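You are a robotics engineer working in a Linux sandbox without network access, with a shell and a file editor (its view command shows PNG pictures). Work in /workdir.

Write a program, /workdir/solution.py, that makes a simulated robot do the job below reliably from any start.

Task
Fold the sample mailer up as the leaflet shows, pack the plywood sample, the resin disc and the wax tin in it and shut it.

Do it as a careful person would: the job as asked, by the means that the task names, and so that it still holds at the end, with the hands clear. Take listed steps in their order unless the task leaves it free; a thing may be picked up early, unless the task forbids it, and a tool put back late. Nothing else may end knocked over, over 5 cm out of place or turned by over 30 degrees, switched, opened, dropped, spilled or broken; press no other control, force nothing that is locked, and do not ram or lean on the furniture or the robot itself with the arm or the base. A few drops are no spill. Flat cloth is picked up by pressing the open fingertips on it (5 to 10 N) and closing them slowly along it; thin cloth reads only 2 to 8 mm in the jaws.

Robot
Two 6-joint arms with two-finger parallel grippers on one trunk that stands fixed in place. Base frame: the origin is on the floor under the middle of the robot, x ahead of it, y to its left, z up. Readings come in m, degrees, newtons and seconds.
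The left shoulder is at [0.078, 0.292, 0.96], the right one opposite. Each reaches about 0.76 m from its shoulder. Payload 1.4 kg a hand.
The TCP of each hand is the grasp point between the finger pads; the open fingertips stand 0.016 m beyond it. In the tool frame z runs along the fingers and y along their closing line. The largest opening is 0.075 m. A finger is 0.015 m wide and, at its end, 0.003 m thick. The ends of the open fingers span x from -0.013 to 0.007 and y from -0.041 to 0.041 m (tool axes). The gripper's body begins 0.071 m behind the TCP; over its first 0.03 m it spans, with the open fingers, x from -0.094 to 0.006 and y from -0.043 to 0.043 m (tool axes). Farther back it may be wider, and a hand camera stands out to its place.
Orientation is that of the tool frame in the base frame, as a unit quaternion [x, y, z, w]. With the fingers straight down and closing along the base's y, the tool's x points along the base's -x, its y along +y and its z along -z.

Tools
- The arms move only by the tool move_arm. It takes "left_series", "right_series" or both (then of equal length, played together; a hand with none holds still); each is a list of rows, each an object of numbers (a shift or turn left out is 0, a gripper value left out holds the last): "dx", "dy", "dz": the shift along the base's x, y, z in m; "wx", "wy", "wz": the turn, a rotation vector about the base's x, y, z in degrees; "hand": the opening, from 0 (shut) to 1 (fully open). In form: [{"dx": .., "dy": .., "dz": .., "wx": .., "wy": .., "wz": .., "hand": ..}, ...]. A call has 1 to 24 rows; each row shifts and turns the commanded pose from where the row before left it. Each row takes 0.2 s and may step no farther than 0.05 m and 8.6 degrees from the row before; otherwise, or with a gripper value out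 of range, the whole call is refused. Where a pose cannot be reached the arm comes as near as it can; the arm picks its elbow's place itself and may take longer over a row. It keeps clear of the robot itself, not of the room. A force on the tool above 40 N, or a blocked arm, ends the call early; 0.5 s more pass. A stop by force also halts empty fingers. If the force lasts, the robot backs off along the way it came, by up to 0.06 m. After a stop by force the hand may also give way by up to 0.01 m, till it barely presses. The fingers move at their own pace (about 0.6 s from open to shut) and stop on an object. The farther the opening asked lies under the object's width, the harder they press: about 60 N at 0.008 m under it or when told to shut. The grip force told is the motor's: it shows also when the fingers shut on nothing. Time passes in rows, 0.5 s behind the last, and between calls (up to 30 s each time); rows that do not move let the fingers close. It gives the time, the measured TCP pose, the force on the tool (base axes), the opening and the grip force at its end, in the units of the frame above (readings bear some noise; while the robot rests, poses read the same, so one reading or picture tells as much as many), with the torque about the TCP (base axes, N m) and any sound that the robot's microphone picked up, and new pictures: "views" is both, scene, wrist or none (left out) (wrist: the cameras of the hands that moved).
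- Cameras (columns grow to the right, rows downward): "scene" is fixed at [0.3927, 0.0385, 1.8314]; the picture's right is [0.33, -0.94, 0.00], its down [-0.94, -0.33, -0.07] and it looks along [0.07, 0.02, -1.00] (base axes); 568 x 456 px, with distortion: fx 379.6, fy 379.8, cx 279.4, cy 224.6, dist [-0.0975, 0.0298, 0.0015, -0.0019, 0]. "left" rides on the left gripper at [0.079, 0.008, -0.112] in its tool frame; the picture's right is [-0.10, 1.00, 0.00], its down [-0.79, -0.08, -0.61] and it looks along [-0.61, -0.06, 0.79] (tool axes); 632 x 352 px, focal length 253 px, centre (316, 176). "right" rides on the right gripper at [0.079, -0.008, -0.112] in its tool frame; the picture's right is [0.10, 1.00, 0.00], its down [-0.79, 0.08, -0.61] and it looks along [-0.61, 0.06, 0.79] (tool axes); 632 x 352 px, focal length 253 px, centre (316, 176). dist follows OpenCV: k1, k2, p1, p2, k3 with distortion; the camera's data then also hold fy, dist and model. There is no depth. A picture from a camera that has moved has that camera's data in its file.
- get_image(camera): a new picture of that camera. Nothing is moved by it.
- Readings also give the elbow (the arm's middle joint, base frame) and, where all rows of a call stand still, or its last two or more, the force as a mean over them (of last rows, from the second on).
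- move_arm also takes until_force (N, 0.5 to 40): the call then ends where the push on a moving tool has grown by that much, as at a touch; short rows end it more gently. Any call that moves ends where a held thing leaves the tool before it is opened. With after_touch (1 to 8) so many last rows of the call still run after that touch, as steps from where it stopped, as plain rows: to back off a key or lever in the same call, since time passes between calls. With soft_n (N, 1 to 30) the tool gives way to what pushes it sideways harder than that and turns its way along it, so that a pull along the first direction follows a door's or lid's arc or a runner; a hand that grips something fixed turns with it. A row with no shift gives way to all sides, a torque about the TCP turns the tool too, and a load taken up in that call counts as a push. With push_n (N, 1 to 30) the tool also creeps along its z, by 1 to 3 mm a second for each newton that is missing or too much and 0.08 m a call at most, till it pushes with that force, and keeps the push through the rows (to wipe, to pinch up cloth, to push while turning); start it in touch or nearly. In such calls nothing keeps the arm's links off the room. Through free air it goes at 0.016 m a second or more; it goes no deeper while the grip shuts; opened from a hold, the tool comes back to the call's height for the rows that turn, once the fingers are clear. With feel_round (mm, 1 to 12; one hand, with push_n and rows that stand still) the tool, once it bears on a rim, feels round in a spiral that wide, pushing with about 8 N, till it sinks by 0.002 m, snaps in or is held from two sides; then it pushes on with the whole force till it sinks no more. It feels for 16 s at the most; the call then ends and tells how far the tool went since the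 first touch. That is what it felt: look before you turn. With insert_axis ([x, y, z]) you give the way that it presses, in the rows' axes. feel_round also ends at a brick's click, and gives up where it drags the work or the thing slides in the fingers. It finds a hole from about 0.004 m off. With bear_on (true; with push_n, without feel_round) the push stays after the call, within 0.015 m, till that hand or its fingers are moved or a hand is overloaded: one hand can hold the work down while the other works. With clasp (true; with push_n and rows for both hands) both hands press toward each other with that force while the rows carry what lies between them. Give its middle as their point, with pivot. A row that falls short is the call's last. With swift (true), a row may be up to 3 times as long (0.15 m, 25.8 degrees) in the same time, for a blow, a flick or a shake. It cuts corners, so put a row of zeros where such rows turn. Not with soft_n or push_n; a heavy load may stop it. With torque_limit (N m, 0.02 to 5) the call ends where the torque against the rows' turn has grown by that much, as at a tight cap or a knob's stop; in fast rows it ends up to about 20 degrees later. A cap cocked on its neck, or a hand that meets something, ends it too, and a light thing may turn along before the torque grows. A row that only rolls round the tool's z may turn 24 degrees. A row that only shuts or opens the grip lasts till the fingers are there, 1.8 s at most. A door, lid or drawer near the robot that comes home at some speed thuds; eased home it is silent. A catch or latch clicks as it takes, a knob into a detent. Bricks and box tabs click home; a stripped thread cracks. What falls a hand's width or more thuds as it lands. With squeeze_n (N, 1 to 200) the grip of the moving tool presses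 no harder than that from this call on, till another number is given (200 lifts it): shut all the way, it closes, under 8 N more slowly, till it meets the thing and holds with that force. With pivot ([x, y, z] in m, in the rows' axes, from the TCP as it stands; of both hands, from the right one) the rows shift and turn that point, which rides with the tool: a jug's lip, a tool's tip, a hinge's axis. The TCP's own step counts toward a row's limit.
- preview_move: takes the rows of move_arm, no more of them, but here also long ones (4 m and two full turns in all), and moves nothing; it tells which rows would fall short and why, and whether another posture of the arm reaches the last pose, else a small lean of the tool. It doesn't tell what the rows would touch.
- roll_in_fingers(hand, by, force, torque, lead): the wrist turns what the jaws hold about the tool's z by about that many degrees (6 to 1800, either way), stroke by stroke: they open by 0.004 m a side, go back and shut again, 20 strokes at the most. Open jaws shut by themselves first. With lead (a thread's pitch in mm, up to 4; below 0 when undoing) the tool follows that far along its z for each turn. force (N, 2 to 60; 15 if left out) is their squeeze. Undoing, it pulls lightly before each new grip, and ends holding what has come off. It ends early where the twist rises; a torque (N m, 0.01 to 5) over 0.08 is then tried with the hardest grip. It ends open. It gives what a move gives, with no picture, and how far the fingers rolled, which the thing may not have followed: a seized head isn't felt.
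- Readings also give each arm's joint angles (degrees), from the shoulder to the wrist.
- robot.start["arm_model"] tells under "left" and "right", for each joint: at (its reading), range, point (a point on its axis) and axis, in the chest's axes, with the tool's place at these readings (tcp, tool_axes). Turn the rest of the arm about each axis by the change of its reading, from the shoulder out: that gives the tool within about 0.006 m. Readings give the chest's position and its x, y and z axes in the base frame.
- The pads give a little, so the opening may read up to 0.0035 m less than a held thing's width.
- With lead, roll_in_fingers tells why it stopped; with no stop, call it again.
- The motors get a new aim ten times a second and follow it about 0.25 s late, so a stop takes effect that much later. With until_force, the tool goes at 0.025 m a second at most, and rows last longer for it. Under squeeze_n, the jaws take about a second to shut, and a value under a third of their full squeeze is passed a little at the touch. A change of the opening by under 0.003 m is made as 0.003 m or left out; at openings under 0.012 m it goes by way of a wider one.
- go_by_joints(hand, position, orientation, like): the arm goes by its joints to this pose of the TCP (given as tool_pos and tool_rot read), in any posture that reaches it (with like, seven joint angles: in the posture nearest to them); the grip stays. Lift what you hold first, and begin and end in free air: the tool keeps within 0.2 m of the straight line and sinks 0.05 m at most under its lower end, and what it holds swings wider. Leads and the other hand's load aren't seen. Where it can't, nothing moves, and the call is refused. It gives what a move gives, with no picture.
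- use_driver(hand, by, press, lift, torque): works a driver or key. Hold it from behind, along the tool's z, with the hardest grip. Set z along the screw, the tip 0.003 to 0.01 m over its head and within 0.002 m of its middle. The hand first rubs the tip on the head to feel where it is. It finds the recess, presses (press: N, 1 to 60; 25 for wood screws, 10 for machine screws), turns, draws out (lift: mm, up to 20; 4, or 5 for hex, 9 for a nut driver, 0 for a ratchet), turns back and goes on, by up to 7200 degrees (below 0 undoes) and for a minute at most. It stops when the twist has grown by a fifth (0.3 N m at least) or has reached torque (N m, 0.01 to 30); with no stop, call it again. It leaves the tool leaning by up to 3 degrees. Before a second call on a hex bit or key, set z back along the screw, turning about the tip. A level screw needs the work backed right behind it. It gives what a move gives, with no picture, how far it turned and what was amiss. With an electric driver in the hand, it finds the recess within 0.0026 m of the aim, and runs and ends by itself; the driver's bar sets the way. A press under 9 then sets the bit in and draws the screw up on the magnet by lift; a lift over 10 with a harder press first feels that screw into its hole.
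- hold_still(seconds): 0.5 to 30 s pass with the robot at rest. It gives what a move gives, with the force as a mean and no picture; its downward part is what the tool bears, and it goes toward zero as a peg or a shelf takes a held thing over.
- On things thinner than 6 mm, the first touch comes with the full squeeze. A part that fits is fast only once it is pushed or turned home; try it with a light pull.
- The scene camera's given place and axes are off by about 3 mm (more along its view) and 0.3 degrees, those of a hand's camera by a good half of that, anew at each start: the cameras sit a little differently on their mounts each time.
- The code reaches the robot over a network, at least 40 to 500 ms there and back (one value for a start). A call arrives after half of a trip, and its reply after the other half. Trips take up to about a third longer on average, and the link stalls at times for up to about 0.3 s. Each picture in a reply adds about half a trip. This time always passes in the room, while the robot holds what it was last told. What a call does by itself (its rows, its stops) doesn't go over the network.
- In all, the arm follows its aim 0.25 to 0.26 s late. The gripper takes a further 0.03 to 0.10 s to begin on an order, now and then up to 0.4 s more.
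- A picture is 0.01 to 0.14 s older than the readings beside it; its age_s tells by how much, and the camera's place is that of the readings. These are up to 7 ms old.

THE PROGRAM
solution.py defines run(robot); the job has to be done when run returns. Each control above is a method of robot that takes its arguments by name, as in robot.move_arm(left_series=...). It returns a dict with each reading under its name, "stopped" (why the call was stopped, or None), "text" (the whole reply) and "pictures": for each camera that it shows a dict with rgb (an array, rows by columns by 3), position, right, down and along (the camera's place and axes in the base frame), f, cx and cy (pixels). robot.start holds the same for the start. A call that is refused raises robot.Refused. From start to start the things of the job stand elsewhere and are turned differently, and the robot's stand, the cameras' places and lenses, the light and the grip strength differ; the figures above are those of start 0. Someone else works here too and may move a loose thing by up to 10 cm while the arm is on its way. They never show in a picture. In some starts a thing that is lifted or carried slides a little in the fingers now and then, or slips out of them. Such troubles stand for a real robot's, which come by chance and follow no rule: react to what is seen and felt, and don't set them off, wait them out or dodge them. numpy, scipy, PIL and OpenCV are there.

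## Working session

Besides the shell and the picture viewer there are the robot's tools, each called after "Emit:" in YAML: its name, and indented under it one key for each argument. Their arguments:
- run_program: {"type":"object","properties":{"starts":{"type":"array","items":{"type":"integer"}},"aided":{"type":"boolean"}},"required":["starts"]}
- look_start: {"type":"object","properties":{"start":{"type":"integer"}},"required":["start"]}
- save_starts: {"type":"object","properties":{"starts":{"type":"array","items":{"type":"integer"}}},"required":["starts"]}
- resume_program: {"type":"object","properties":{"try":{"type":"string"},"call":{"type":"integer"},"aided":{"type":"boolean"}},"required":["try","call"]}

Start 0 reads:
time: 0.0
left_tool_pos: [0.2803, 0.1795, 1.0261]
left_tool_rot: [0.002, 1.0, -0.003, -0.002]
left_force: [-0.5, 0.3, 0.8]
left_moment: [-0.03, -0.02, 0.02]
left_opening: 0.0749
left_grip_force: 0.1
left_joint angles: [24.3, 4.8, 0.0, 89.1, 86.2, 89.5, 24.1]
left_elbow: [0.0981, 0.283, 1.2228]
right_tool_pos: [0.2716, -0.0364, 0.9527]
right_tool_rot: [-0.002, 1.0, 0.0, 0.003]
right_force: [0.1, -0.2, -1.6]
right_moment: [0.0, 0.0, 0.01]
right_opening: 0.0749
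right_grip_force: 0.1
right_joint angles: [46.0, 21.0, 0.0, 85.8, 73.0, 90.2, 45.8]
right_elbow: [0.14, -0.2179, 1.2068]
chest position: [-0.0001, -0.0002, 0.9599]
chest axes: [[1.0, 0.0004, 0.0], [-0.0004, 1.0, 0.0], [0.0, 0.0, 1.0]]
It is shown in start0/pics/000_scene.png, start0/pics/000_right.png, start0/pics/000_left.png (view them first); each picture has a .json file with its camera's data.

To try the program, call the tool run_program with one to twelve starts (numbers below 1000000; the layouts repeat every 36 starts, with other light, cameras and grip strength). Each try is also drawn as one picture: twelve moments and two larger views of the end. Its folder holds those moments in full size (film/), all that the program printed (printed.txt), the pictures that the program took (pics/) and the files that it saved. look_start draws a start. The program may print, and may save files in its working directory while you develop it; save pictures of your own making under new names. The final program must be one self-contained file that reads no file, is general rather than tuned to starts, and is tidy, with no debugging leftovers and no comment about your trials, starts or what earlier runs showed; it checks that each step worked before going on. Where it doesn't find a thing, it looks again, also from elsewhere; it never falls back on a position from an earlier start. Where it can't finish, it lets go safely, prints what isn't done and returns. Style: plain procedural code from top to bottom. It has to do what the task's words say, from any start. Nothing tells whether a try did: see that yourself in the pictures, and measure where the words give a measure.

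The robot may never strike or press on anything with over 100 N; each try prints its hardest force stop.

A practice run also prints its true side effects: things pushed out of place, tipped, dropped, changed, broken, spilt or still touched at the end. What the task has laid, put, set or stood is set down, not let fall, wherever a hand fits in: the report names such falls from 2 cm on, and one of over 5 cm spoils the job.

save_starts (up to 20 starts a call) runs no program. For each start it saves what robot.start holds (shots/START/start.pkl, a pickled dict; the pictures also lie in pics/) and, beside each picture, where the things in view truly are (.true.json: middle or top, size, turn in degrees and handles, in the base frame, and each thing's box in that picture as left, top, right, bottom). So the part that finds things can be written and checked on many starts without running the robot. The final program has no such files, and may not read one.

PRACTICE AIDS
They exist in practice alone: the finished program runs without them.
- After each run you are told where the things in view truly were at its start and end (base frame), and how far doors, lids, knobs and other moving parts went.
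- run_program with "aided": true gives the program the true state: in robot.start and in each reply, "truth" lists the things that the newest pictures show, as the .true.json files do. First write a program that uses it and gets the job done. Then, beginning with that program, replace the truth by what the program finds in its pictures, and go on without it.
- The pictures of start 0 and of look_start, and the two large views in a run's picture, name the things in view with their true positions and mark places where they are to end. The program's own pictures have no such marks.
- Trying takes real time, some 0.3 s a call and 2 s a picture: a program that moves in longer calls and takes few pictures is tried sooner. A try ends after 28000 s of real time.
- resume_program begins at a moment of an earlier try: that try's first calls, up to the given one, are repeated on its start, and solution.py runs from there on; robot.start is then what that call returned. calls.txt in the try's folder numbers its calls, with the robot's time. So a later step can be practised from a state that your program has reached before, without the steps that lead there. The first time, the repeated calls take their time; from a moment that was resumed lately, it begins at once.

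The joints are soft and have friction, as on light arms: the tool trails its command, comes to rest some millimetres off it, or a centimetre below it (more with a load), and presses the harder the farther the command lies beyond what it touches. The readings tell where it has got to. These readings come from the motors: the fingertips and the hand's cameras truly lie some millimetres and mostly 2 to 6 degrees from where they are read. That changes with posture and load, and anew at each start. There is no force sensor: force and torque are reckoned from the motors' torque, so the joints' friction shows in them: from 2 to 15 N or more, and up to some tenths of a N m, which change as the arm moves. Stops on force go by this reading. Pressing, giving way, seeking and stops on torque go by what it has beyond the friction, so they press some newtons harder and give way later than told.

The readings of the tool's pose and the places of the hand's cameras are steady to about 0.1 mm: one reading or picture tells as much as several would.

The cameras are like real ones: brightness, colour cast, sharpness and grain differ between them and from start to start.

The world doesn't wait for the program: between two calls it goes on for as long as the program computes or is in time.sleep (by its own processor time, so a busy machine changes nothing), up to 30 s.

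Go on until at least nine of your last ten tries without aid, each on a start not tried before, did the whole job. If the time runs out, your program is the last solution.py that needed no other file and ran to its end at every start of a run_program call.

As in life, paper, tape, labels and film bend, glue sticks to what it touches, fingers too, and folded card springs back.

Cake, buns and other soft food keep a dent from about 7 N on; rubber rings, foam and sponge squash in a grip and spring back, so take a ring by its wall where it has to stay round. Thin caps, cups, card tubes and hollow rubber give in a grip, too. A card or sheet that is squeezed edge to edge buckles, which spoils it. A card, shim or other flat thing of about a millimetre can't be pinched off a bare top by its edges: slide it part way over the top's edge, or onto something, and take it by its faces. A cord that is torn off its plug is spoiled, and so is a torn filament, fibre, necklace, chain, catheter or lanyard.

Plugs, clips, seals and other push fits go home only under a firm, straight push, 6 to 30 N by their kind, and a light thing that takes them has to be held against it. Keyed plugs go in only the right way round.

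```bash
cd /workdir; ls -laR . | head -60; for f in start0/pics/*.json; do echo $f; cat $f; echo; done; nproc; free -g
```

```text
.:
total 16
drwxr-xr-x  4 agent agent 4096 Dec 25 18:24 .
drwxr-xr-x 22 root  root  4096 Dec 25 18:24 ..
drwxr-xr-x  2 agent agent 4096 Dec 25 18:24 pics
drwxr-xr-x  3 agent agent 4096 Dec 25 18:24 start0

./pics:
total 8
drwxr-xr-x 2 agent agent 4096 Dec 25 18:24 .
drwxr-xr-x 4 agent agent 4096 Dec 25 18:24 ..

./start0:
total 12
drwxr-xr-x 3 agent agent 4096 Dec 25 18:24 .
drwxr-xr-x 4 agent agent 4096 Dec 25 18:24 ..
drwxr-xr-x 2 agent agent 4096 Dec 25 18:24 pics

./start0/pics:
total 980
drwxr-xr-x 2 agent agent   4096 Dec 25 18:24 .
drwxr-xr-x 3 agent agent   4096 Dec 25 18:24 ..
-rw-r--r-- 1 agent agent    197 Jan  1  1970 000_left.json
-rw-r--r-- 1 agent agent 317825 Jan  1  1970 000_left.png
-rw-r--r-- 1 agent agent    196 Jan  1  1970 000_right.json
-rw-r--r-- 1 agent agent 307267 Jan  1  1970 000_right.png
-rw-r--r-- 1 agent agent    277 Jan  1  1970 000_scene.json
-rw-r--r-- 1 agent agent 348766 Jan  1  1970 000_scene.png
start0/pics/000_left.json
{"position": [0.2022, 0.1883, 1.1382], "right": [0.0997, 0.995, -0.007], "down": [0.7895, -0.0749, 0.6091], "along": [0.6055, -0.0662, -0.793], "f": 253.0, "cx": 316.0, "cy": 176.0, "age_s": 0.047}
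start0/pics/000_right.json
{"position": [0.1921, -0.0437, 1.0652], "right": [-0.1019, 0.9948, 0.001], "down": [0.7839, 0.0797, 0.6156], "along": [0.6124, 0.0635, -0.788], "f": 253.0, "cx": 316.0, "cy": 176.0, "age_s": 0.05}
start0/pics/000_scene.json
{"position": [0.3927, 0.0385, 1.8314], "right": [0.3311, -0.9436, 0.0], "down": [-0.9413, -0.3302, -0.0697], "along": [0.0658, 0.0231, -0.9976], "f": 379.6, "cx": 279.4, "cy": 224.6, "fy": 379.8, "dist": [-0.0975, 0.0298, 0.0015, -0.0019, 0], "model": "radial", "age_s": 0.107}
2
               total        used        free      shared  buff/cache   available
Mem:               3           0           3           0           0           3
Swap:              0           0           0
```

View /workdir/start0/pics/000_scene.png

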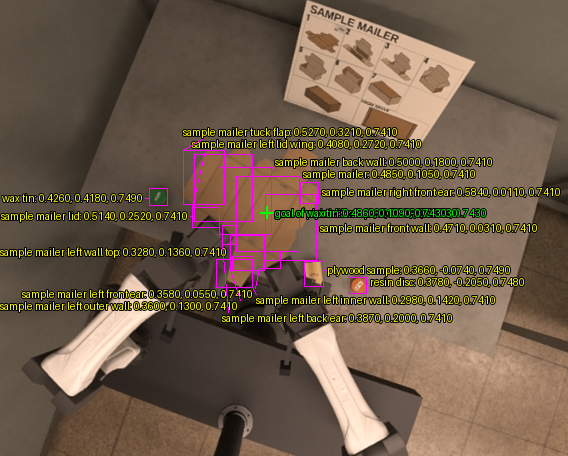

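View /workdir/start0/pics/000_right.png

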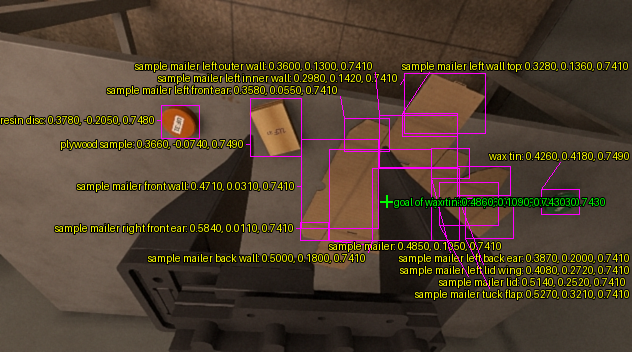

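View /workdir/start0/pics/000_left.png

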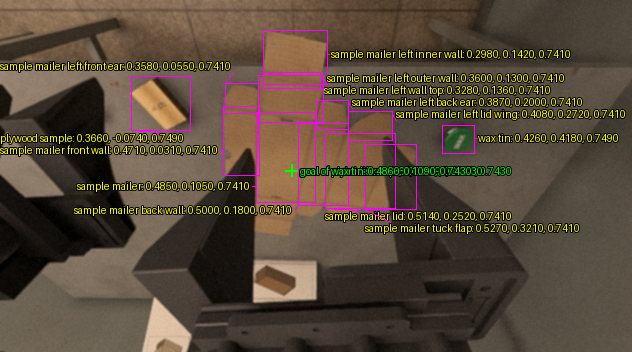

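Emit:
save_starts:
  starts: [0,1,2,3,4,5,6,7,8,9,10,11,12,13,14,15,16,17,18,19]

```text
shots/0: start.pkl, pics/000_scene.true.json, pics/000_right.true.json, pics/000_left.true.json
shots/1: start.pkl, pics/000_scene.true.json, pics/000_right.true.json, pics/000_left.true.json
shots/2: start.pkl, pics/000_scene.true.json, pics/000_right.true.json, pics/000_left.true.json
shots/3: start.pkl, pics/000_scene.true.json, pics/000_right.true.json, pics/000_left.true.json
shots/4: start.pkl, pics/000_scene.true.json, pics/000_right.true.json, pics/000_left.true.json
shots/5: start.pkl, pics/000_scene.true.json, pics/000_right.true.json, pics/000_left.true.json
shots/6: start.pkl, pics/000_scene.true.json, pics/000_right.true.json, pics/000_left.true.json
shots/7: start.pkl, pics/000_scene.true.json, pics/000_right.true.json, pics/000_left.true.json
shots/8: start.pkl, pics/000_scene.true.json, pics/000_right.true.json, pics/000_left.true.json
shots/9: start.pkl, pics/000_scene.true.json, pics/000_right.true.json, pics/000_left.true.json
shots/10: start.pkl, pics/000_scene.true.json, pics/000_right.true.json, pics/000_left.true.json
shots/11: start.pkl, pics/000_scene.true.json, pics/000_right.true.json, pics/000_left.true.json
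shots/12: start.pkl, pics/000_scene.true.json, pics/000_right.true.json, pics/000_left.true.json
shots/13: start.pkl, pics/000_scene.true.json, pics/000_right.true.json, pics/000_left.true.json
shots/14: start.pkl, pics/000_scene.true.json, pics/000_right.true.json, pics/000_left.true.json
shots/15: start.pkl, pics/000_scene.true.json, pics/000_right.true.json, pics/000_left.true.json
shots/16: start.pkl, pics/000_scene.true.json, pics/000_right.true.json, pics/000_left.true.json
shots/17: start.pkl, pics/000_scene.true.json, pics/000_right.true.json, pics/000_left.true.json
shots/18: start.pkl, pics/000_scene.true.json, pics/000_right.true.json, pics/000_left.true.json
shots/19: start.pkl, pics/000_scene.true.json, pics/000_right.true.json, pics/000_left.true.json
```

Emit:
save_starts:
  starts: [20,21,22,23,24,25,26,27,28,29,30,31,32,33,34,35]

```text
shots/20: start.pkl, pics/000_scene.true.json, pics/000_right.true.json, pics/000_left.true.json
shots/21: start.pkl, pics/000_scene.true.json, pics/000_right.true.json, pics/000_left.true.json
shots/22: start.pkl, pics/000_scene.true.json, pics/000_right.true.json, pics/000_left.true.json
shots/23: start.pkl, pics/000_scene.true.json, pics/000_right.true.json, pics/000_left.true.json
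shots/24: start.pkl, pics/000_scene.true.json, pics/000_right.true.json, pics/000_left.true.json
shots/25: start.pkl, pics/000_scene.true.json, pics/000_right.true.json, pics/000_left.true.json
shots/26: start.pkl, pics/000_scene.true.json, pics/000_right.true.json, pics/000_left.true.json
shots/27: start.pkl, pics/000_scene.true.json, pics/000_right.true.json, pics/000_left.true.json
shots/28: start.pkl, pics/000_scene.true.json, pics/000_right.true.json, pics/000_left.true.json
shots/29: start.pkl, pics/000_scene.true.json, pics/000_right.true.json, pics/000_left.true.json
shots/30: start.pkl, pics/000_scene.true.json, pics/000_right.true.json, pics/000_left.true.json
shots/31: start.pkl, pics/000_scene.true.json, pics/000_right.true.json, pics/000_left.true.json
shots/32: start.pkl, pics/000_scene.true.json, pics/000_right.true.json, pics/000_left.true.json
shots/33: start.pkl, pics/000_scene.true.json, pics/000_right.true.json, pics/000_left.true.json
shots/34: start.pkl, pics/000_scene.true.json, pics/000_right.true.json, pics/000_left.true.json
shots/35: start.pkl, pics/000_scene.true.json, pics/000_right.true.json, pics/000_left.true.json
```

```bash
cd /workdir; ls -la shots/0 shots/0/pics; python3 -c "
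import json
d=json.load(open('shots/0/pics/000_scene.true.json'))
for x in (d if isinstance(d,list) else d.items()): print(x)
import pickle
s=pickle.load(open('shots/0/start.pkl','rb'))
for k,v in s.items():
    if k!='pictures': print(k,':',v)
print({k:{a:(b.shape if hasattr(b,'shape') else b) for a,b in v.items()} for k,v in s['pictures'].items()})
"; python3 -V; pip list 2>/dev/null
```

```text
shots/0:
total 2080
drwxr-xr-x  3 agent agent    4096 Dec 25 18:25 .
drwxr-xr-x 38 agent agent    4096 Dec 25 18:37 ..
drwxr-xr-x  2 agent agent    4096 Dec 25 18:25 pics
-rw-r--r--  1 agent agent 2116558 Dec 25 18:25 start.pkl

shots/0/pics:
total 944
drwxr-xr-x 2 agent agent   4096 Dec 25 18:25 .
drwxr-xr-x 3 agent agent   4096 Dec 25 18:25 ..
-rw-r--r-- 1 agent agent    197 Jan  1  1970 000_left.json
-rw-r--r-- 1 agent agent 309871 Jan  1  1970 000_left.png
-rw-r--r-- 1 agent agent   3358 Jan  1  1970 000_left.true.json
-rw-r--r-- 1 agent agent    196 Jan  1  1970 000_right.json
-rw-r--r-- 1 agent agent 291939 Jan  1  1970 000_right.png
-rw-r--r-- 1 agent agent   3421 Jan  1  1970 000_right.true.json
-rw-r--r-- 1 agent agent    277 Jan  1  1970 000_scene.json
-rw-r--r-- 1 agent agent 325752 Jan  1  1970 000_scene.png
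-rw-r--r-- 1 agent agent   3423 Jan  1  1970 000_scene.true.json
('time_s', 0.0)
('things', [{'name': 'sample mailer', 'centre': [0.485, 0.105, 0.741], 'size': [0.196, 0.093, 0.003], 'yaw': -11.0, 'tilt': 0, 'foot_top_z': [0.74, 0.743], 'box': [236, 176, 299, 251]}, {'name': 'plywood sample', 'centre': [0.366, -0.074, 0.749], 'size': [0.045, 0.07, 0.018], 'yaw': -64.0, 'tilt': 0, 'foot_top_z': [0.74, 0.758], 'box': [304, 261, 323, 286]}, {'name': 'sample mailer inside', 'top': [0.486, 0.109, 0.743], 'size': [0.152, 0.066], 'yaw': -11.0}, {'name': 'resin disc', 'centre': [0.378, -0.205, 0.748], 'size': [0.044, 0.042, 0.016], 'yaw': -20.0, 'tilt': 0, 'foot_top_z': [0.74, 0.756], 'box': [349, 277, 366, 293]}, {'name': 'wax tin', 'centre': [0.426, 0.418, 0.749], 'size': [0.048, 0.046, 0.018], 'yaw': 174.0, 'tilt': 0, 'foot_top_z': [0.74, 0.758], 'box': [149, 188, 167, 205]}, {'name': 'sample mailer left front ear', 'centre': [0.358, 0.055, 0.741], 'handles': [[0.345, 0.061, 0.741]], 'moves': 'turns', 'axis': [0.19, 0.98, 0.0], 'pivot': [0.378, 0.049, 0.741], 'now': -0.0, 'shut_open': [90.0, 0.0], 'box': [259, 251, 280, 268]}, {'name': 'sample mailer left inner wall', 'centre': [0.298, 0.142, 0.741], 'handles': [[0.277, 0.146, 0.741]], 'moves': 'turns', 'axis': [0.19, 0.98, 0.0], 'pivot': [0.325, 0.136, 0.741], 'now': -0.0, 'shut_open': [90.0, 0.0], 'box': [216, 259, 252, 287]}, {'name': 'sample mailer left wall top', 'centre': [0.328, 0.136, 0.741], 'moves': 'turns', 'axis': [0.19, 0.98, 0.0], 'pivot': [0.332, 0.135, 0.741], 'now': -0.0, 'shut_open': [90.0, 0.0], 'box': [232, 256, 253, 270]}, {'name': 'sample mailer left outer wall', 'centre': [0.36, 0.13, 0.741], 'moves': 'turns', 'axis': [0.19, 0.98, 0.0], 'pivot': [0.389, 0.124, 0.741], 'now': -0.0, 'shut_open': [90.0, 0.0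], 'box': [230, 235, 264, 270]}, {'name': 'sample mailer front wall', 'centre': [0.471, 0.031, 0.741], 'moves': 'turns', 'axis': [-0.98, 0.19, 0.0], 'pivot': [0.477, 0.06, 0.741], 'now': 0.0, 'shut_open': [90.0, 0.0], 'box': [265, 194, 316, 260]}, {'name': 'sample mailer left back ear', 'centre': [0.387, 0.2, 0.741], 'handles': [[0.372, 0.199, 0.741]], 'moves': 'turns', 'axis': [0.19, 0.98, 0.0], 'pivot': [0.407, 0.198, 0.741], 'now': 0.0, 'shut_open': [90.0, 0.0], 'box': [222, 225, 235, 244]}, {'name': 'sample mailer left lid wing', 'centre': [0.408, 0.272, 0.741], 'handles': [[0.39, 0.285, 0.741]], 'moves': 'turns', 'axis': [0.19, 0.98, 0.0], 'pivot': [0.428, 0.267, 0.741], 'now': 0.0, 'shut_open': [90.0, 0.0], 'box': [192, 207, 219, 227]}, {'name': 'sample mailer back wall', 'centre': [0.5, 0.18, 0.741], 'moves': 'turns', 'axis': [0.98, -0.19, 0.0], 'pivot': [0.494, 0.151, 0.741], 'now': -0.0, 'shut_open': [90.0, 0.0], 'box': [219, 167, 271, 234]}, {'name': 'sample mailer lid', 'centre': [0.514, 0.252, 0.741], 'moves': 'turns', 'axis': [0.98, -0.19, 0.0], 'pivot': [0.505, 0.208, 0.741], 'now': -0.0, 'shut_open': [90.0, 0.0], 'box': [194, 154, 252, 221]}, {'name': 'sample mailer right front ear', 'centre': [0.584, 0.011, 0.741], 'handles': [[0.599, 0.012, 0.741]], 'moves': 'turns', 'axis': [-0.19, -0.98, 0.0], 'pivot': [0.564, 0.012, 0.741], 'now': -0.0, 'shut_open': [90.0, 0.0], 'box': [300, 182, 318, 203]}, {'name': 'sample mailer tuck flap', 'centre': [0.527, 0.321, 0.741], 'handles': [[0.531, 0.338, 0.741]], 'moves': 'turns', 'axis': [0.98, -0.19, 0.0], 'pivot': [0.522, 0.296, 0.741], 'now': -0.0, 'shut_open': [90.0, 0.0], 'box': [183, 150, 224, 204]}])
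stopped : None
text : time: 0.0
left_tool_pos: [0.2803, 0.1795, 1.0261]
left_tool_rot: [0.002, 1.0, -0.003, -0.002]
left_force: [-0.5, 0.3, 0.8]
left_moment: [-0.03, -0.02, 0.02]
left_opening: 0.0749
left_grip_force: 0.1
left_joint angles: [24.3, 4.8, 0.0, 89.1, 86.2, 89.5, 24.1]
left_elbow: [0.0981, 0.283, 1.2228]
right_tool_pos: [0.2716, -0.0364, 0.9527]
right_tool_rot: [-0.002, 1.0, 0.0, 0.003]
right_force: [0.1, -0.2, -1.6]
right_moment: [0.0, 0.0, 0.01]
right_opening: 0.0749
right_grip_force: 0.1
right_joint angles: [46.0, 21.0, 0.0, 85.8, 73.0, 90.2, 45.8]
right_elbow: [0.14, -0.2179, 1.2068]
chest position: [-0.0001, -0.0002, 0.9599]
chest axes: [[1.0, 0.0004, 0.0], [-0.0004, 1.0, 0.0], [0.0, 0.0, 1.0]]
time : 0.0
left_tool_pos : [0.2803, 0.1795, 1.0261]
left_tool_rot : [0.002, 1.0, -0.003, -0.002]
left_force : [-0.5, 0.3, 0.8]
left_moment : [-0.03, -0.02, 0.02]
left_opening : 0.0749
left_grip_force : 0.1
left_joint angles : [24.3, 4.8, 0.0, 89.1, 86.2, 89.5, 24.1]
left_elbow : [0.0981, 0.283, 1.2228]
right_tool_pos : [0.2716, -0.0364, 0.9527]
right_tool_rot : [-0.002, 1.0, 0.0, 0.003]
right_force : [0.1, -0.2, -1.6]
right_moment : [0.0, 0.0, 0.01]
right_opening : 0.0749
right_grip_force : 0.1
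right_joint angles : [46.0, 21.0, 0.0, 85.8, 73.0, 90.2, 45.8]
right_elbow : [0.14, -0.2179, 1.2068]
chest position : [-0.0001, -0.0002, 0.9599]
chest axes : [[1.0, 0.0004, 0.0], [-0.0004, 1.0, 0.0], [0.0, 0.0, 1.0]]
arm_model : {'left': {'at': [24.29, 4.82, 0.0, 89.06, 86.17, 89.5, 24.11], 'range': [[-148.0, 173.0], [-88.0, 118.0], [0.0, 0.0], [2.0, 175.0], [-88.0, 88.0], [2.0, 178.0], [-118.0, 118.0]], 'point': [[0.06, 0.3, -0.0409], [0.0782, 0.2917, 0.0], [0.0782, 0.2917, 0.0], [0.0984, 0.2826, 0.2631], [0.3249, 0.1804, 0.3064], [0.3609, 0.1642, 0.2324], [0.3247, 0.1802, 0.1971]], 'axis': [[0.0, 0.0, -1.0], [0.4114, 0.9115, 0.0], [0.0, 0.0, 0.0], [0.4114, 0.9115, 0.0], [0.4114, 0.9115, 0.0], [0.9115, -0.4114, -0.0008], [0.0043, 0.0077, 1.0]], 'slides': [False, False, False, False, False, False, False], 'tcp': [0.2802, 0.1793, 0.0663], 'tool_axes': [[-1.0, 0.0032, 0.0043], [0.0031, 1.0, -0.0077], [-0.0043, -0.0077, -1.0]]}, 'right': {'at': [45.98, 20.96, 0.0, 85.82, 73.01, 90.17, 45.79], 'range': [[-148.0, 173.0], [-88.0, 118.0], [0.0, 0.0], [2.0, 175.0], [-88.0, 88.0], [2.0, 178.0], [-118.0, 118.0]], 'point': [[0.06, -0.3, -0.0409], [0.0739, -0.2856, 0.0], [0.0739, -0.2856, 0.0], [0.1395, -0.2177, 0.2465], [0.3146, -0.0366, 0.2332], [0.3422, -0.008, 0.1594], [0.3149, -0.0364, 0.1239]], 'axis': [[0.0, 0.0, 1.0], [-0.7191, 0.6949, 0.0], [0.0, 0.0, 0.0], [-0.7191, 0.6949, 0.0], [-0.7191, 0.6949, 0.0], [-0.6949, -0.7191, -0.0037], [0.0047, 0.0006, -1.0]], 'slides': [False, False, False, False, False, False, False], 'tcp': [0.2716, -0.0364, -0.0073], 'tool_axes': [[-1.0, -0.0033, -0.0047], [-0.0033, 1.0, 0.0006], [0.0047, 0.0006, -1.0]]}}
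{'scene': {'position': (3,), 'right': (3,), 'down': (3,), 'along': (3,), 'f': 379.6, 'cx': 279.4, 'cy': 224.6, 'fy': 379.8, 'dist': (5,), 'model': 'radial', 'age_s': 0.107, 'rgb': (456, 568, 3)}, 'right': {'position': (3,), 'right': (3,), 'down': (3,), 'along': (3,), 'f': 253.0, 'cx': 316.0, 'cy': 176.0, 'age_s': 0.05, 'rgb': (352, 632, 3)}, 'left': {'position': (3,), 'right': (3,), 'down': (3,), 'along': (3,), 'f': 253.0, 'cx': 316.0, 'cy': 176.0, 'age_s': 0.047, 'rgb': (352, 632, 3)}}
Python 3.13.15
```

```bash
cd /workdir; mkdir -p v; python3 -c "
from PIL import Image
import numpy as np
im=Image.open('shots/0/pics/000_scene.png')
im.resize((568*2,456*2),Image.LANCZOS).save('v/a.png')
im.crop((275,0,485,150)).resize((210*6,150*6),Image.LANCZOS).save('v/b.png')
W=Image.new('RGB',(568*3,456*3))
for k in range(4):
  for i in range(9):
    W.paste(Image.open(f'shots/{k*9+i}/pics/000_scene.png'),((i%3)*568,(i//3)*456))
  W.save(f'v/m{k}.png')
"
python3 - <<E
import json
for s in range(36):
    T={}
    for c in ['scene','left','right']:
        for t in json.load(open(f'shots/{s}/pics/000_{c}.true.json'))['things']: T[t['name']]=t
    m=T['sample mailer']
    print(s,m['centre'],m['size'],m['yaw'],T.get('sample mailer inside',{}).get('size'),[ (n[:3],T[n]['centre'][:2],T[n]['size'],T[n]['yaw']) for n in ['plywood sample','resin disc','wax tin'] if n in T], [n for n in T if 'mailer' not in n and n not in ['plywood sample','resin disc','wax tin']])
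E
```

```text
0 [0.485, 0.105, 0.741] [0.196, 0.093, 0.003] -11.0 [0.152, 0.066] [('ply', [0.366, -0.074], [0.045, 0.07, 0.018], -64.0), ('res', [0.378, -0.205], [0.044, 0.042, 0.016], -20.0), ('wax', [0.426, 0.418], [0.048, 0.046, 0.018], 174.0)] []
1 [0.42, 0.087, 0.741] [0.196, 0.093, 0.003] -91.0 [0.152, 0.066] [('ply', [0.5, -0.09], [0.045, 0.07, 0.018], 105.0), ('res', [0.323, -0.116], [0.044, 0.042, 0.016], 153.0), ('wax', [0.495, 0.36], [0.048, 0.046, 0.018], 127.0)] []
2 [0.434, 0.043, 0.741] [0.196, 0.093, 0.003] 145.0 [0.152, 0.066] [('ply', [0.482, -0.216], [0.045, 0.07, 0.018], 74.0), ('res', [0.543, -0.298], [0.044, 0.042, 0.016], -58.0), ('wax', [0.396, 0.32], [0.048, 0.046, 0.018], -111.0)] []
3 [0.315, 0.242, 0.741] [0.196, 0.093, 0.003] -143.0 [0.152, 0.066] [('ply', [0.308, -0.16], [0.045, 0.07, 0.018], 3.0), ('res', [0.554, 0.016], [0.044, 0.042, 0.016], -111.0), ('wax', [0.34, 0.456], [0.048, 0.046, 0.018], -57.0)] []
4 [0.355, 0.135, 0.741] [0.196, 0.093, 0.003] -102.0 [0.152, 0.066] [('ply', [0.463, -0.236], [0.045, 0.07, 0.018], 150.0), ('res', [0.385, -0.092], [0.044, 0.042, 0.016], -145.0), ('wax', [0.328, 0.432], [0.048, 0.046, 0.018], 171.0)] []
5 [0.472, -0.044, 0.741] [0.196, 0.093, 0.003] -69.0 [0.152, 0.066] [('ply', [0.647, -0.245], [0.045, 0.07, 0.018], -121.0), ('res', [0.371, -0.272], [0.044, 0.042, 0.016], 118.0), ('wax', [0.526, 0.275], [0.048, 0.046, 0.018], 158.0)] []
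6 [0.434, 0.168, 0.741] [0.196, 0.093, 0.003] -115.0 [0.152, 0.066] [('ply', [0.483, -0.231], [0.045, 0.07, 0.018], -102.0), ('res', [0.453, -0.059], [0.044, 0.042, 0.016], -117.0), ('wax', [0.508, 0.465], [0.048, 0.046, 0.018], -48.0)] []
7 [0.392, 0.149, 0.741] [0.196, 0.093, 0.003] 164.0 [0.152, 0.066] [('ply', [0.346, -0.206], [0.045, 0.07, 0.018], 147.0), ('res', [0.506, -0.222], [0.044, 0.042, 0.016], -4.0), ('wax', [0.302, 0.323], [0.048, 0.046, 0.018], 29.0)] []
8 [0.445, 0.069, 0.741] [0.196, 0.093, 0.003] 40.0 [0.152, 0.066] [('ply', [0.393, -0.259], [0.045, 0.07, 0.018], -60.0), ('res', [0.488, -0.186], [0.044, 0.042, 0.016], -142.0), ('wax', [0.483, 0.43], [0.048, 0.046, 0.018], 51.0)] []
9 [0.448, 0.101, 0.741] [0.196, 0.093, 0.003] -99.0 [0.152, 0.066] [('ply', [0.486, -0.219], [0.045, 0.07, 0.018], -88.0), ('res', [0.349, -0.08], [0.044, 0.042, 0.016], -128.0), ('wax', [0.432, 0.445], [0.048, 0.046, 0.018], -43.0)] []
10 [0.499, 0.103, 0.741] [0.196, 0.093, 0.003] 24.0 [0.152, 0.066] [('ply', [0.321, -0.169], [0.045, 0.07, 0.018], 120.0), ('res', [0.443, -0.191], [0.044, 0.042, 0.016], 29.0), ('wax', [0.509, 0.484], [0.048, 0.046, 0.018], 22.0)] []
11 [0.27, 0.08, 0.741] [0.196, 0.093, 0.003] -65.0 [0.152, 0.066] [('ply', [0.373, -0.242], [0.045, 0.07, 0.018], -80.0), ('res', [0.564, -0.009], [0.044, 0.042, 0.016], 168.0), ('wax', [0.357, 0.343], [0.048, 0.046, 0.018], -62.0)] []
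12 [0.41, 0.075, 0.741] [0.196, 0.093, 0.003] -158.0 [0.152, 0.066] [('ply', [0.284, -0.331], [0.045, 0.07, 0.018], -171.0), ('res', [0.325, -0.234], [0.044, 0.042, 0.016], -9.0), ('wax', [0.298, 0.228], [0.048, 0.046, 0.018], -36.0)] []
13 [0.384, 0.075, 0.741] [0.196, 0.093, 0.003] -78.0 [0.152, 0.066] [('ply', [0.401, -0.325], [0.045, 0.07, 0.018], -78.0), ('res', [0.643, -0.057], [0.044, 0.042, 0.016], -41.0), ('wax', [0.464, 0.295], [0.048, 0.046, 0.018], -100.0)] []
14 [0.392, 0.031, 0.741] [0.196, 0.093, 0.003] -15.0 [0.152, 0.066] [('ply', [0.258, -0.121], [0.045, 0.07, 0.018], 162.0), ('res', [0.347, -0.128], [0.044, 0.042, 0.016], -135.0), ('wax', [0.319, 0.36], [0.048, 0.046, 0.018], -34.0)] []
15 [0.393, 0.075, 0.741] [0.196, 0.093, 0.003] -89.0 [0.152, 0.066] [('ply', [0.452, -0.227], [0.045, 0.07, 0.018], -45.0), ('res', [0.531, -0.104], [0.044, 0.042, 0.016], 92.0), ('wax', [0.273, 0.337], [0.048, 0.046, 0.018], 83.0)] []
16 [0.34, 0.067, 0.741] [0.196, 0.093, 0.003] 134.0 [0.152, 0.066] [('ply', [0.381, -0.15], [0.045, 0.07, 0.018], 10.0), ('res', [0.481, -0.192], [0.044, 0.042, 0.016], 172.0), ('wax', [0.302, 0.326], [0.048, 0.046, 0.018], -68.0)] []
17 [0.541, 0.167, 0.741] [0.196, 0.093, 0.003] 113.0 [0.152, 0.066] [('ply', [0.544, -0.222], [0.045, 0.07, 0.018], 151.0), ('res', [0.579, -0.127], [0.044, 0.042, 0.016], 147.0), ('wax', [0.481, 0.42], [0.048, 0.046, 0.018], -179.0)] []
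18 [0.422, 0.082, 0.741] [0.196, 0.093, 0.003] -45.0 [0.152, 0.066] [('ply', [0.304, -0.176], [0.045, 0.07, 0.018], -133.0), ('res', [0.402, -0.172], [0.044, 0.042, 0.016], -59.0), ('wax', [0.31, 0.343], [0.048, 0.046, 0.018], 15.0)] []
19 [0.374, 0.014, 0.741] [0.196, 0.093, 0.003] -62.0 [0.152, 0.066] [('ply', [0.359, -0.231], [0.045, 0.07, 0.018], -110.0), ('res', [0.596, -0.116], [0.044, 0.042, 0.016], 12.0), ('wax', [0.599, 0.298], [0.048, 0.046, 0.018], 83.0)] []
20 [0.457, 0.09, 0.741] [0.196, 0.093, 0.003] -173.0 [0.152, 0.066] [('ply', [0.303, -0.169], [0.045, 0.07, 0.018], -94.0), ('res', [0.253, -0.094], [0.044, 0.042, 0.016], 69.0), ('wax', [0.316, 0.389], [0.048, 0.046, 0.018], 103.0)] []
21 [0.375, 0.155, 0.741] [0.196, 0.093, 0.003] 88.0 [0.152, 0.066] [('ply', [0.468, -0.105], [0.045, 0.07, 0.018], -156.0), ('res', [0.535, -0.206], [0.044, 0.042, 0.016], 93.0), ('wax', [0.272, 0.456], [0.048, 0.046, 0.018], 145.0)] []
22 [0.457, 0.131, 0.741] [0.196, 0.093, 0.003] -131.0 [0.152, 0.066] [('ply', [0.496, -0.246], [0.045, 0.07, 0.018], -80.0), ('res', [0.603, -0.153], [0.044, 0.042, 0.016], 88.0), ('wax', [0.393, 0.393], [0.048, 0.046, 0.018], -55.0)] []
23 [0.416, 0.091, 0.741] [0.196, 0.093, 0.003] -86.0 [0.152, 0.066] [('ply', [0.376, -0.173], [0.045, 0.07, 0.018], 48.0), ('res', [0.436, -0.302], [0.044, 0.042, 0.016], 101.0), ('wax', [0.25, 0.316], [0.048, 0.046, 0.018], 78.0)] []
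24 [0.365, 0.074, 0.741] [0.196, 0.093, 0.003] -101.0 [0.152, 0.066] [('ply', [0.468, -0.169], [0.045, 0.07, 0.018], 126.0), ('res', [0.562, -0.133], [0.044, 0.042, 0.016], 36.0), ('wax', [0.417, 0.427], [0.048, 0.046, 0.018], 79.0)] []
25 [0.485, 0.085, 0.741] [0.196, 0.093, 0.003] -124.0 [0.152, 0.066] [('ply', [0.451, -0.179], [0.045, 0.07, 0.018], 22.0), ('res', [0.324, -0.281], [0.044, 0.042, 0.016], -64.0), ('wax', [0.37, 0.357], [0.048, 0.046, 0.018], -28.0)] []
26 [0.431, 0.157, 0.741] [0.196, 0.093, 0.003] -117.0 [0.152, 0.066] [('ply', [0.293, -0.169], [0.045, 0.07, 0.018], -174.0), ('res', [0.413, -0.153], [0.044, 0.042, 0.016], 113.0), ('wax', [0.345, 0.452], [0.048, 0.046, 0.018], 158.0)] []
27 [0.358, 0.069, 0.741] [0.196, 0.093, 0.003] 104.0 [0.152, 0.066] [('ply', [0.393, -0.27], [0.045, 0.07, 0.018], -3.0), ('res', [0.278, -0.392], [0.044, 0.042, 0.016], -107.0), ('wax', [0.223, 0.306], [0.048, 0.046, 0.018], -46.0)] []
28 [0.559, 0.089, 0.741] [0.196, 0.093, 0.003] 81.0 [0.152, 0.066] [('ply', [0.4, -0.311], [0.045, 0.07, 0.018], -18.0), ('res', [0.256, 0.012], [0.044, 0.042, 0.016], -21.0), ('wax', [0.319, 0.415], [0.048, 0.046, 0.018], 41.0)] []
29 [0.398, -0.069, 0.741] [0.196, 0.093, 0.003] 20.0 [0.152, 0.066] [('ply', [0.451, -0.318], [0.045, 0.07, 0.018], 121.0), ('res', [0.558, -0.273], [0.044, 0.042, 0.016], -12.0), ('wax', [0.326, 0.298], [0.048, 0.046, 0.018], -162.0)] []
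30 [0.362, 0.096, 0.741] [0.196, 0.093, 0.003] -79.0 [0.152, 0.066] [('ply', [0.4, -0.255], [0.045, 0.07, 0.018], 89.0), ('res', [0.489, -0.114], [0.044, 0.042, 0.016], -72.0), ('wax', [0.237, 0.3], [0.048, 0.046, 0.018], -102.0)] []
31 [0.402, 0.049, 0.741] [0.196, 0.093, 0.003] -43.0 [0.152, 0.066] [('ply', [0.529, -0.174], [0.045, 0.07, 0.018], 60.0), ('res', [0.42, -0.16], [0.044, 0.042, 0.016], 141.0), ('wax', [0.4, 0.371], [0.048, 0.046, 0.018], -160.0)] []
32 [0.399, 0.161, 0.741] [0.196, 0.093, 0.003] -78.0 [0.152, 0.066] [('ply', [0.448, -0.187], [0.045, 0.07, 0.018], 29.0), ('res', [0.569, -0.098], [0.044, 0.042, 0.016], -165.0), ('wax', [0.544, 0.437], [0.048, 0.046, 0.018], 38.0)] []
33 [0.399, 0.128, 0.741] [0.196, 0.093, 0.003] -70.0 [0.152, 0.066] [('ply', [0.455, -0.244], [0.045, 0.07, 0.018], 120.0), ('res', [0.412, -0.139], [0.044, 0.042, 0.016], -38.0), ('wax', [0.368, 0.415], [0.048, 0.046, 0.018], -22.0)] []
34 [0.335, 0.129, 0.741] [0.196, 0.093, 0.003] -105.0 [0.152, 0.066] [('ply', [0.35, -0.168], [0.045, 0.07, 0.018], -2.0), ('res', [0.458, -0.176], [0.044, 0.042, 0.016], -123.0), ('wax', [0.41, 0.427], [0.048, 0.046, 0.018], 16.0)] []
35 [0.571, 0.182, 0.741] [0.196, 0.093, 0.003] 110.0 [0.152, 0.066] [('ply', [0.702, -0.19], [0.045, 0.07, 0.018], -7.0), ('res', [0.579, -0.193], [0.044, 0.042, 0.016], -15.0), ('wax', [0.532, 0.46], [0.048, 0.046, 0.018], 81.0)] []
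```

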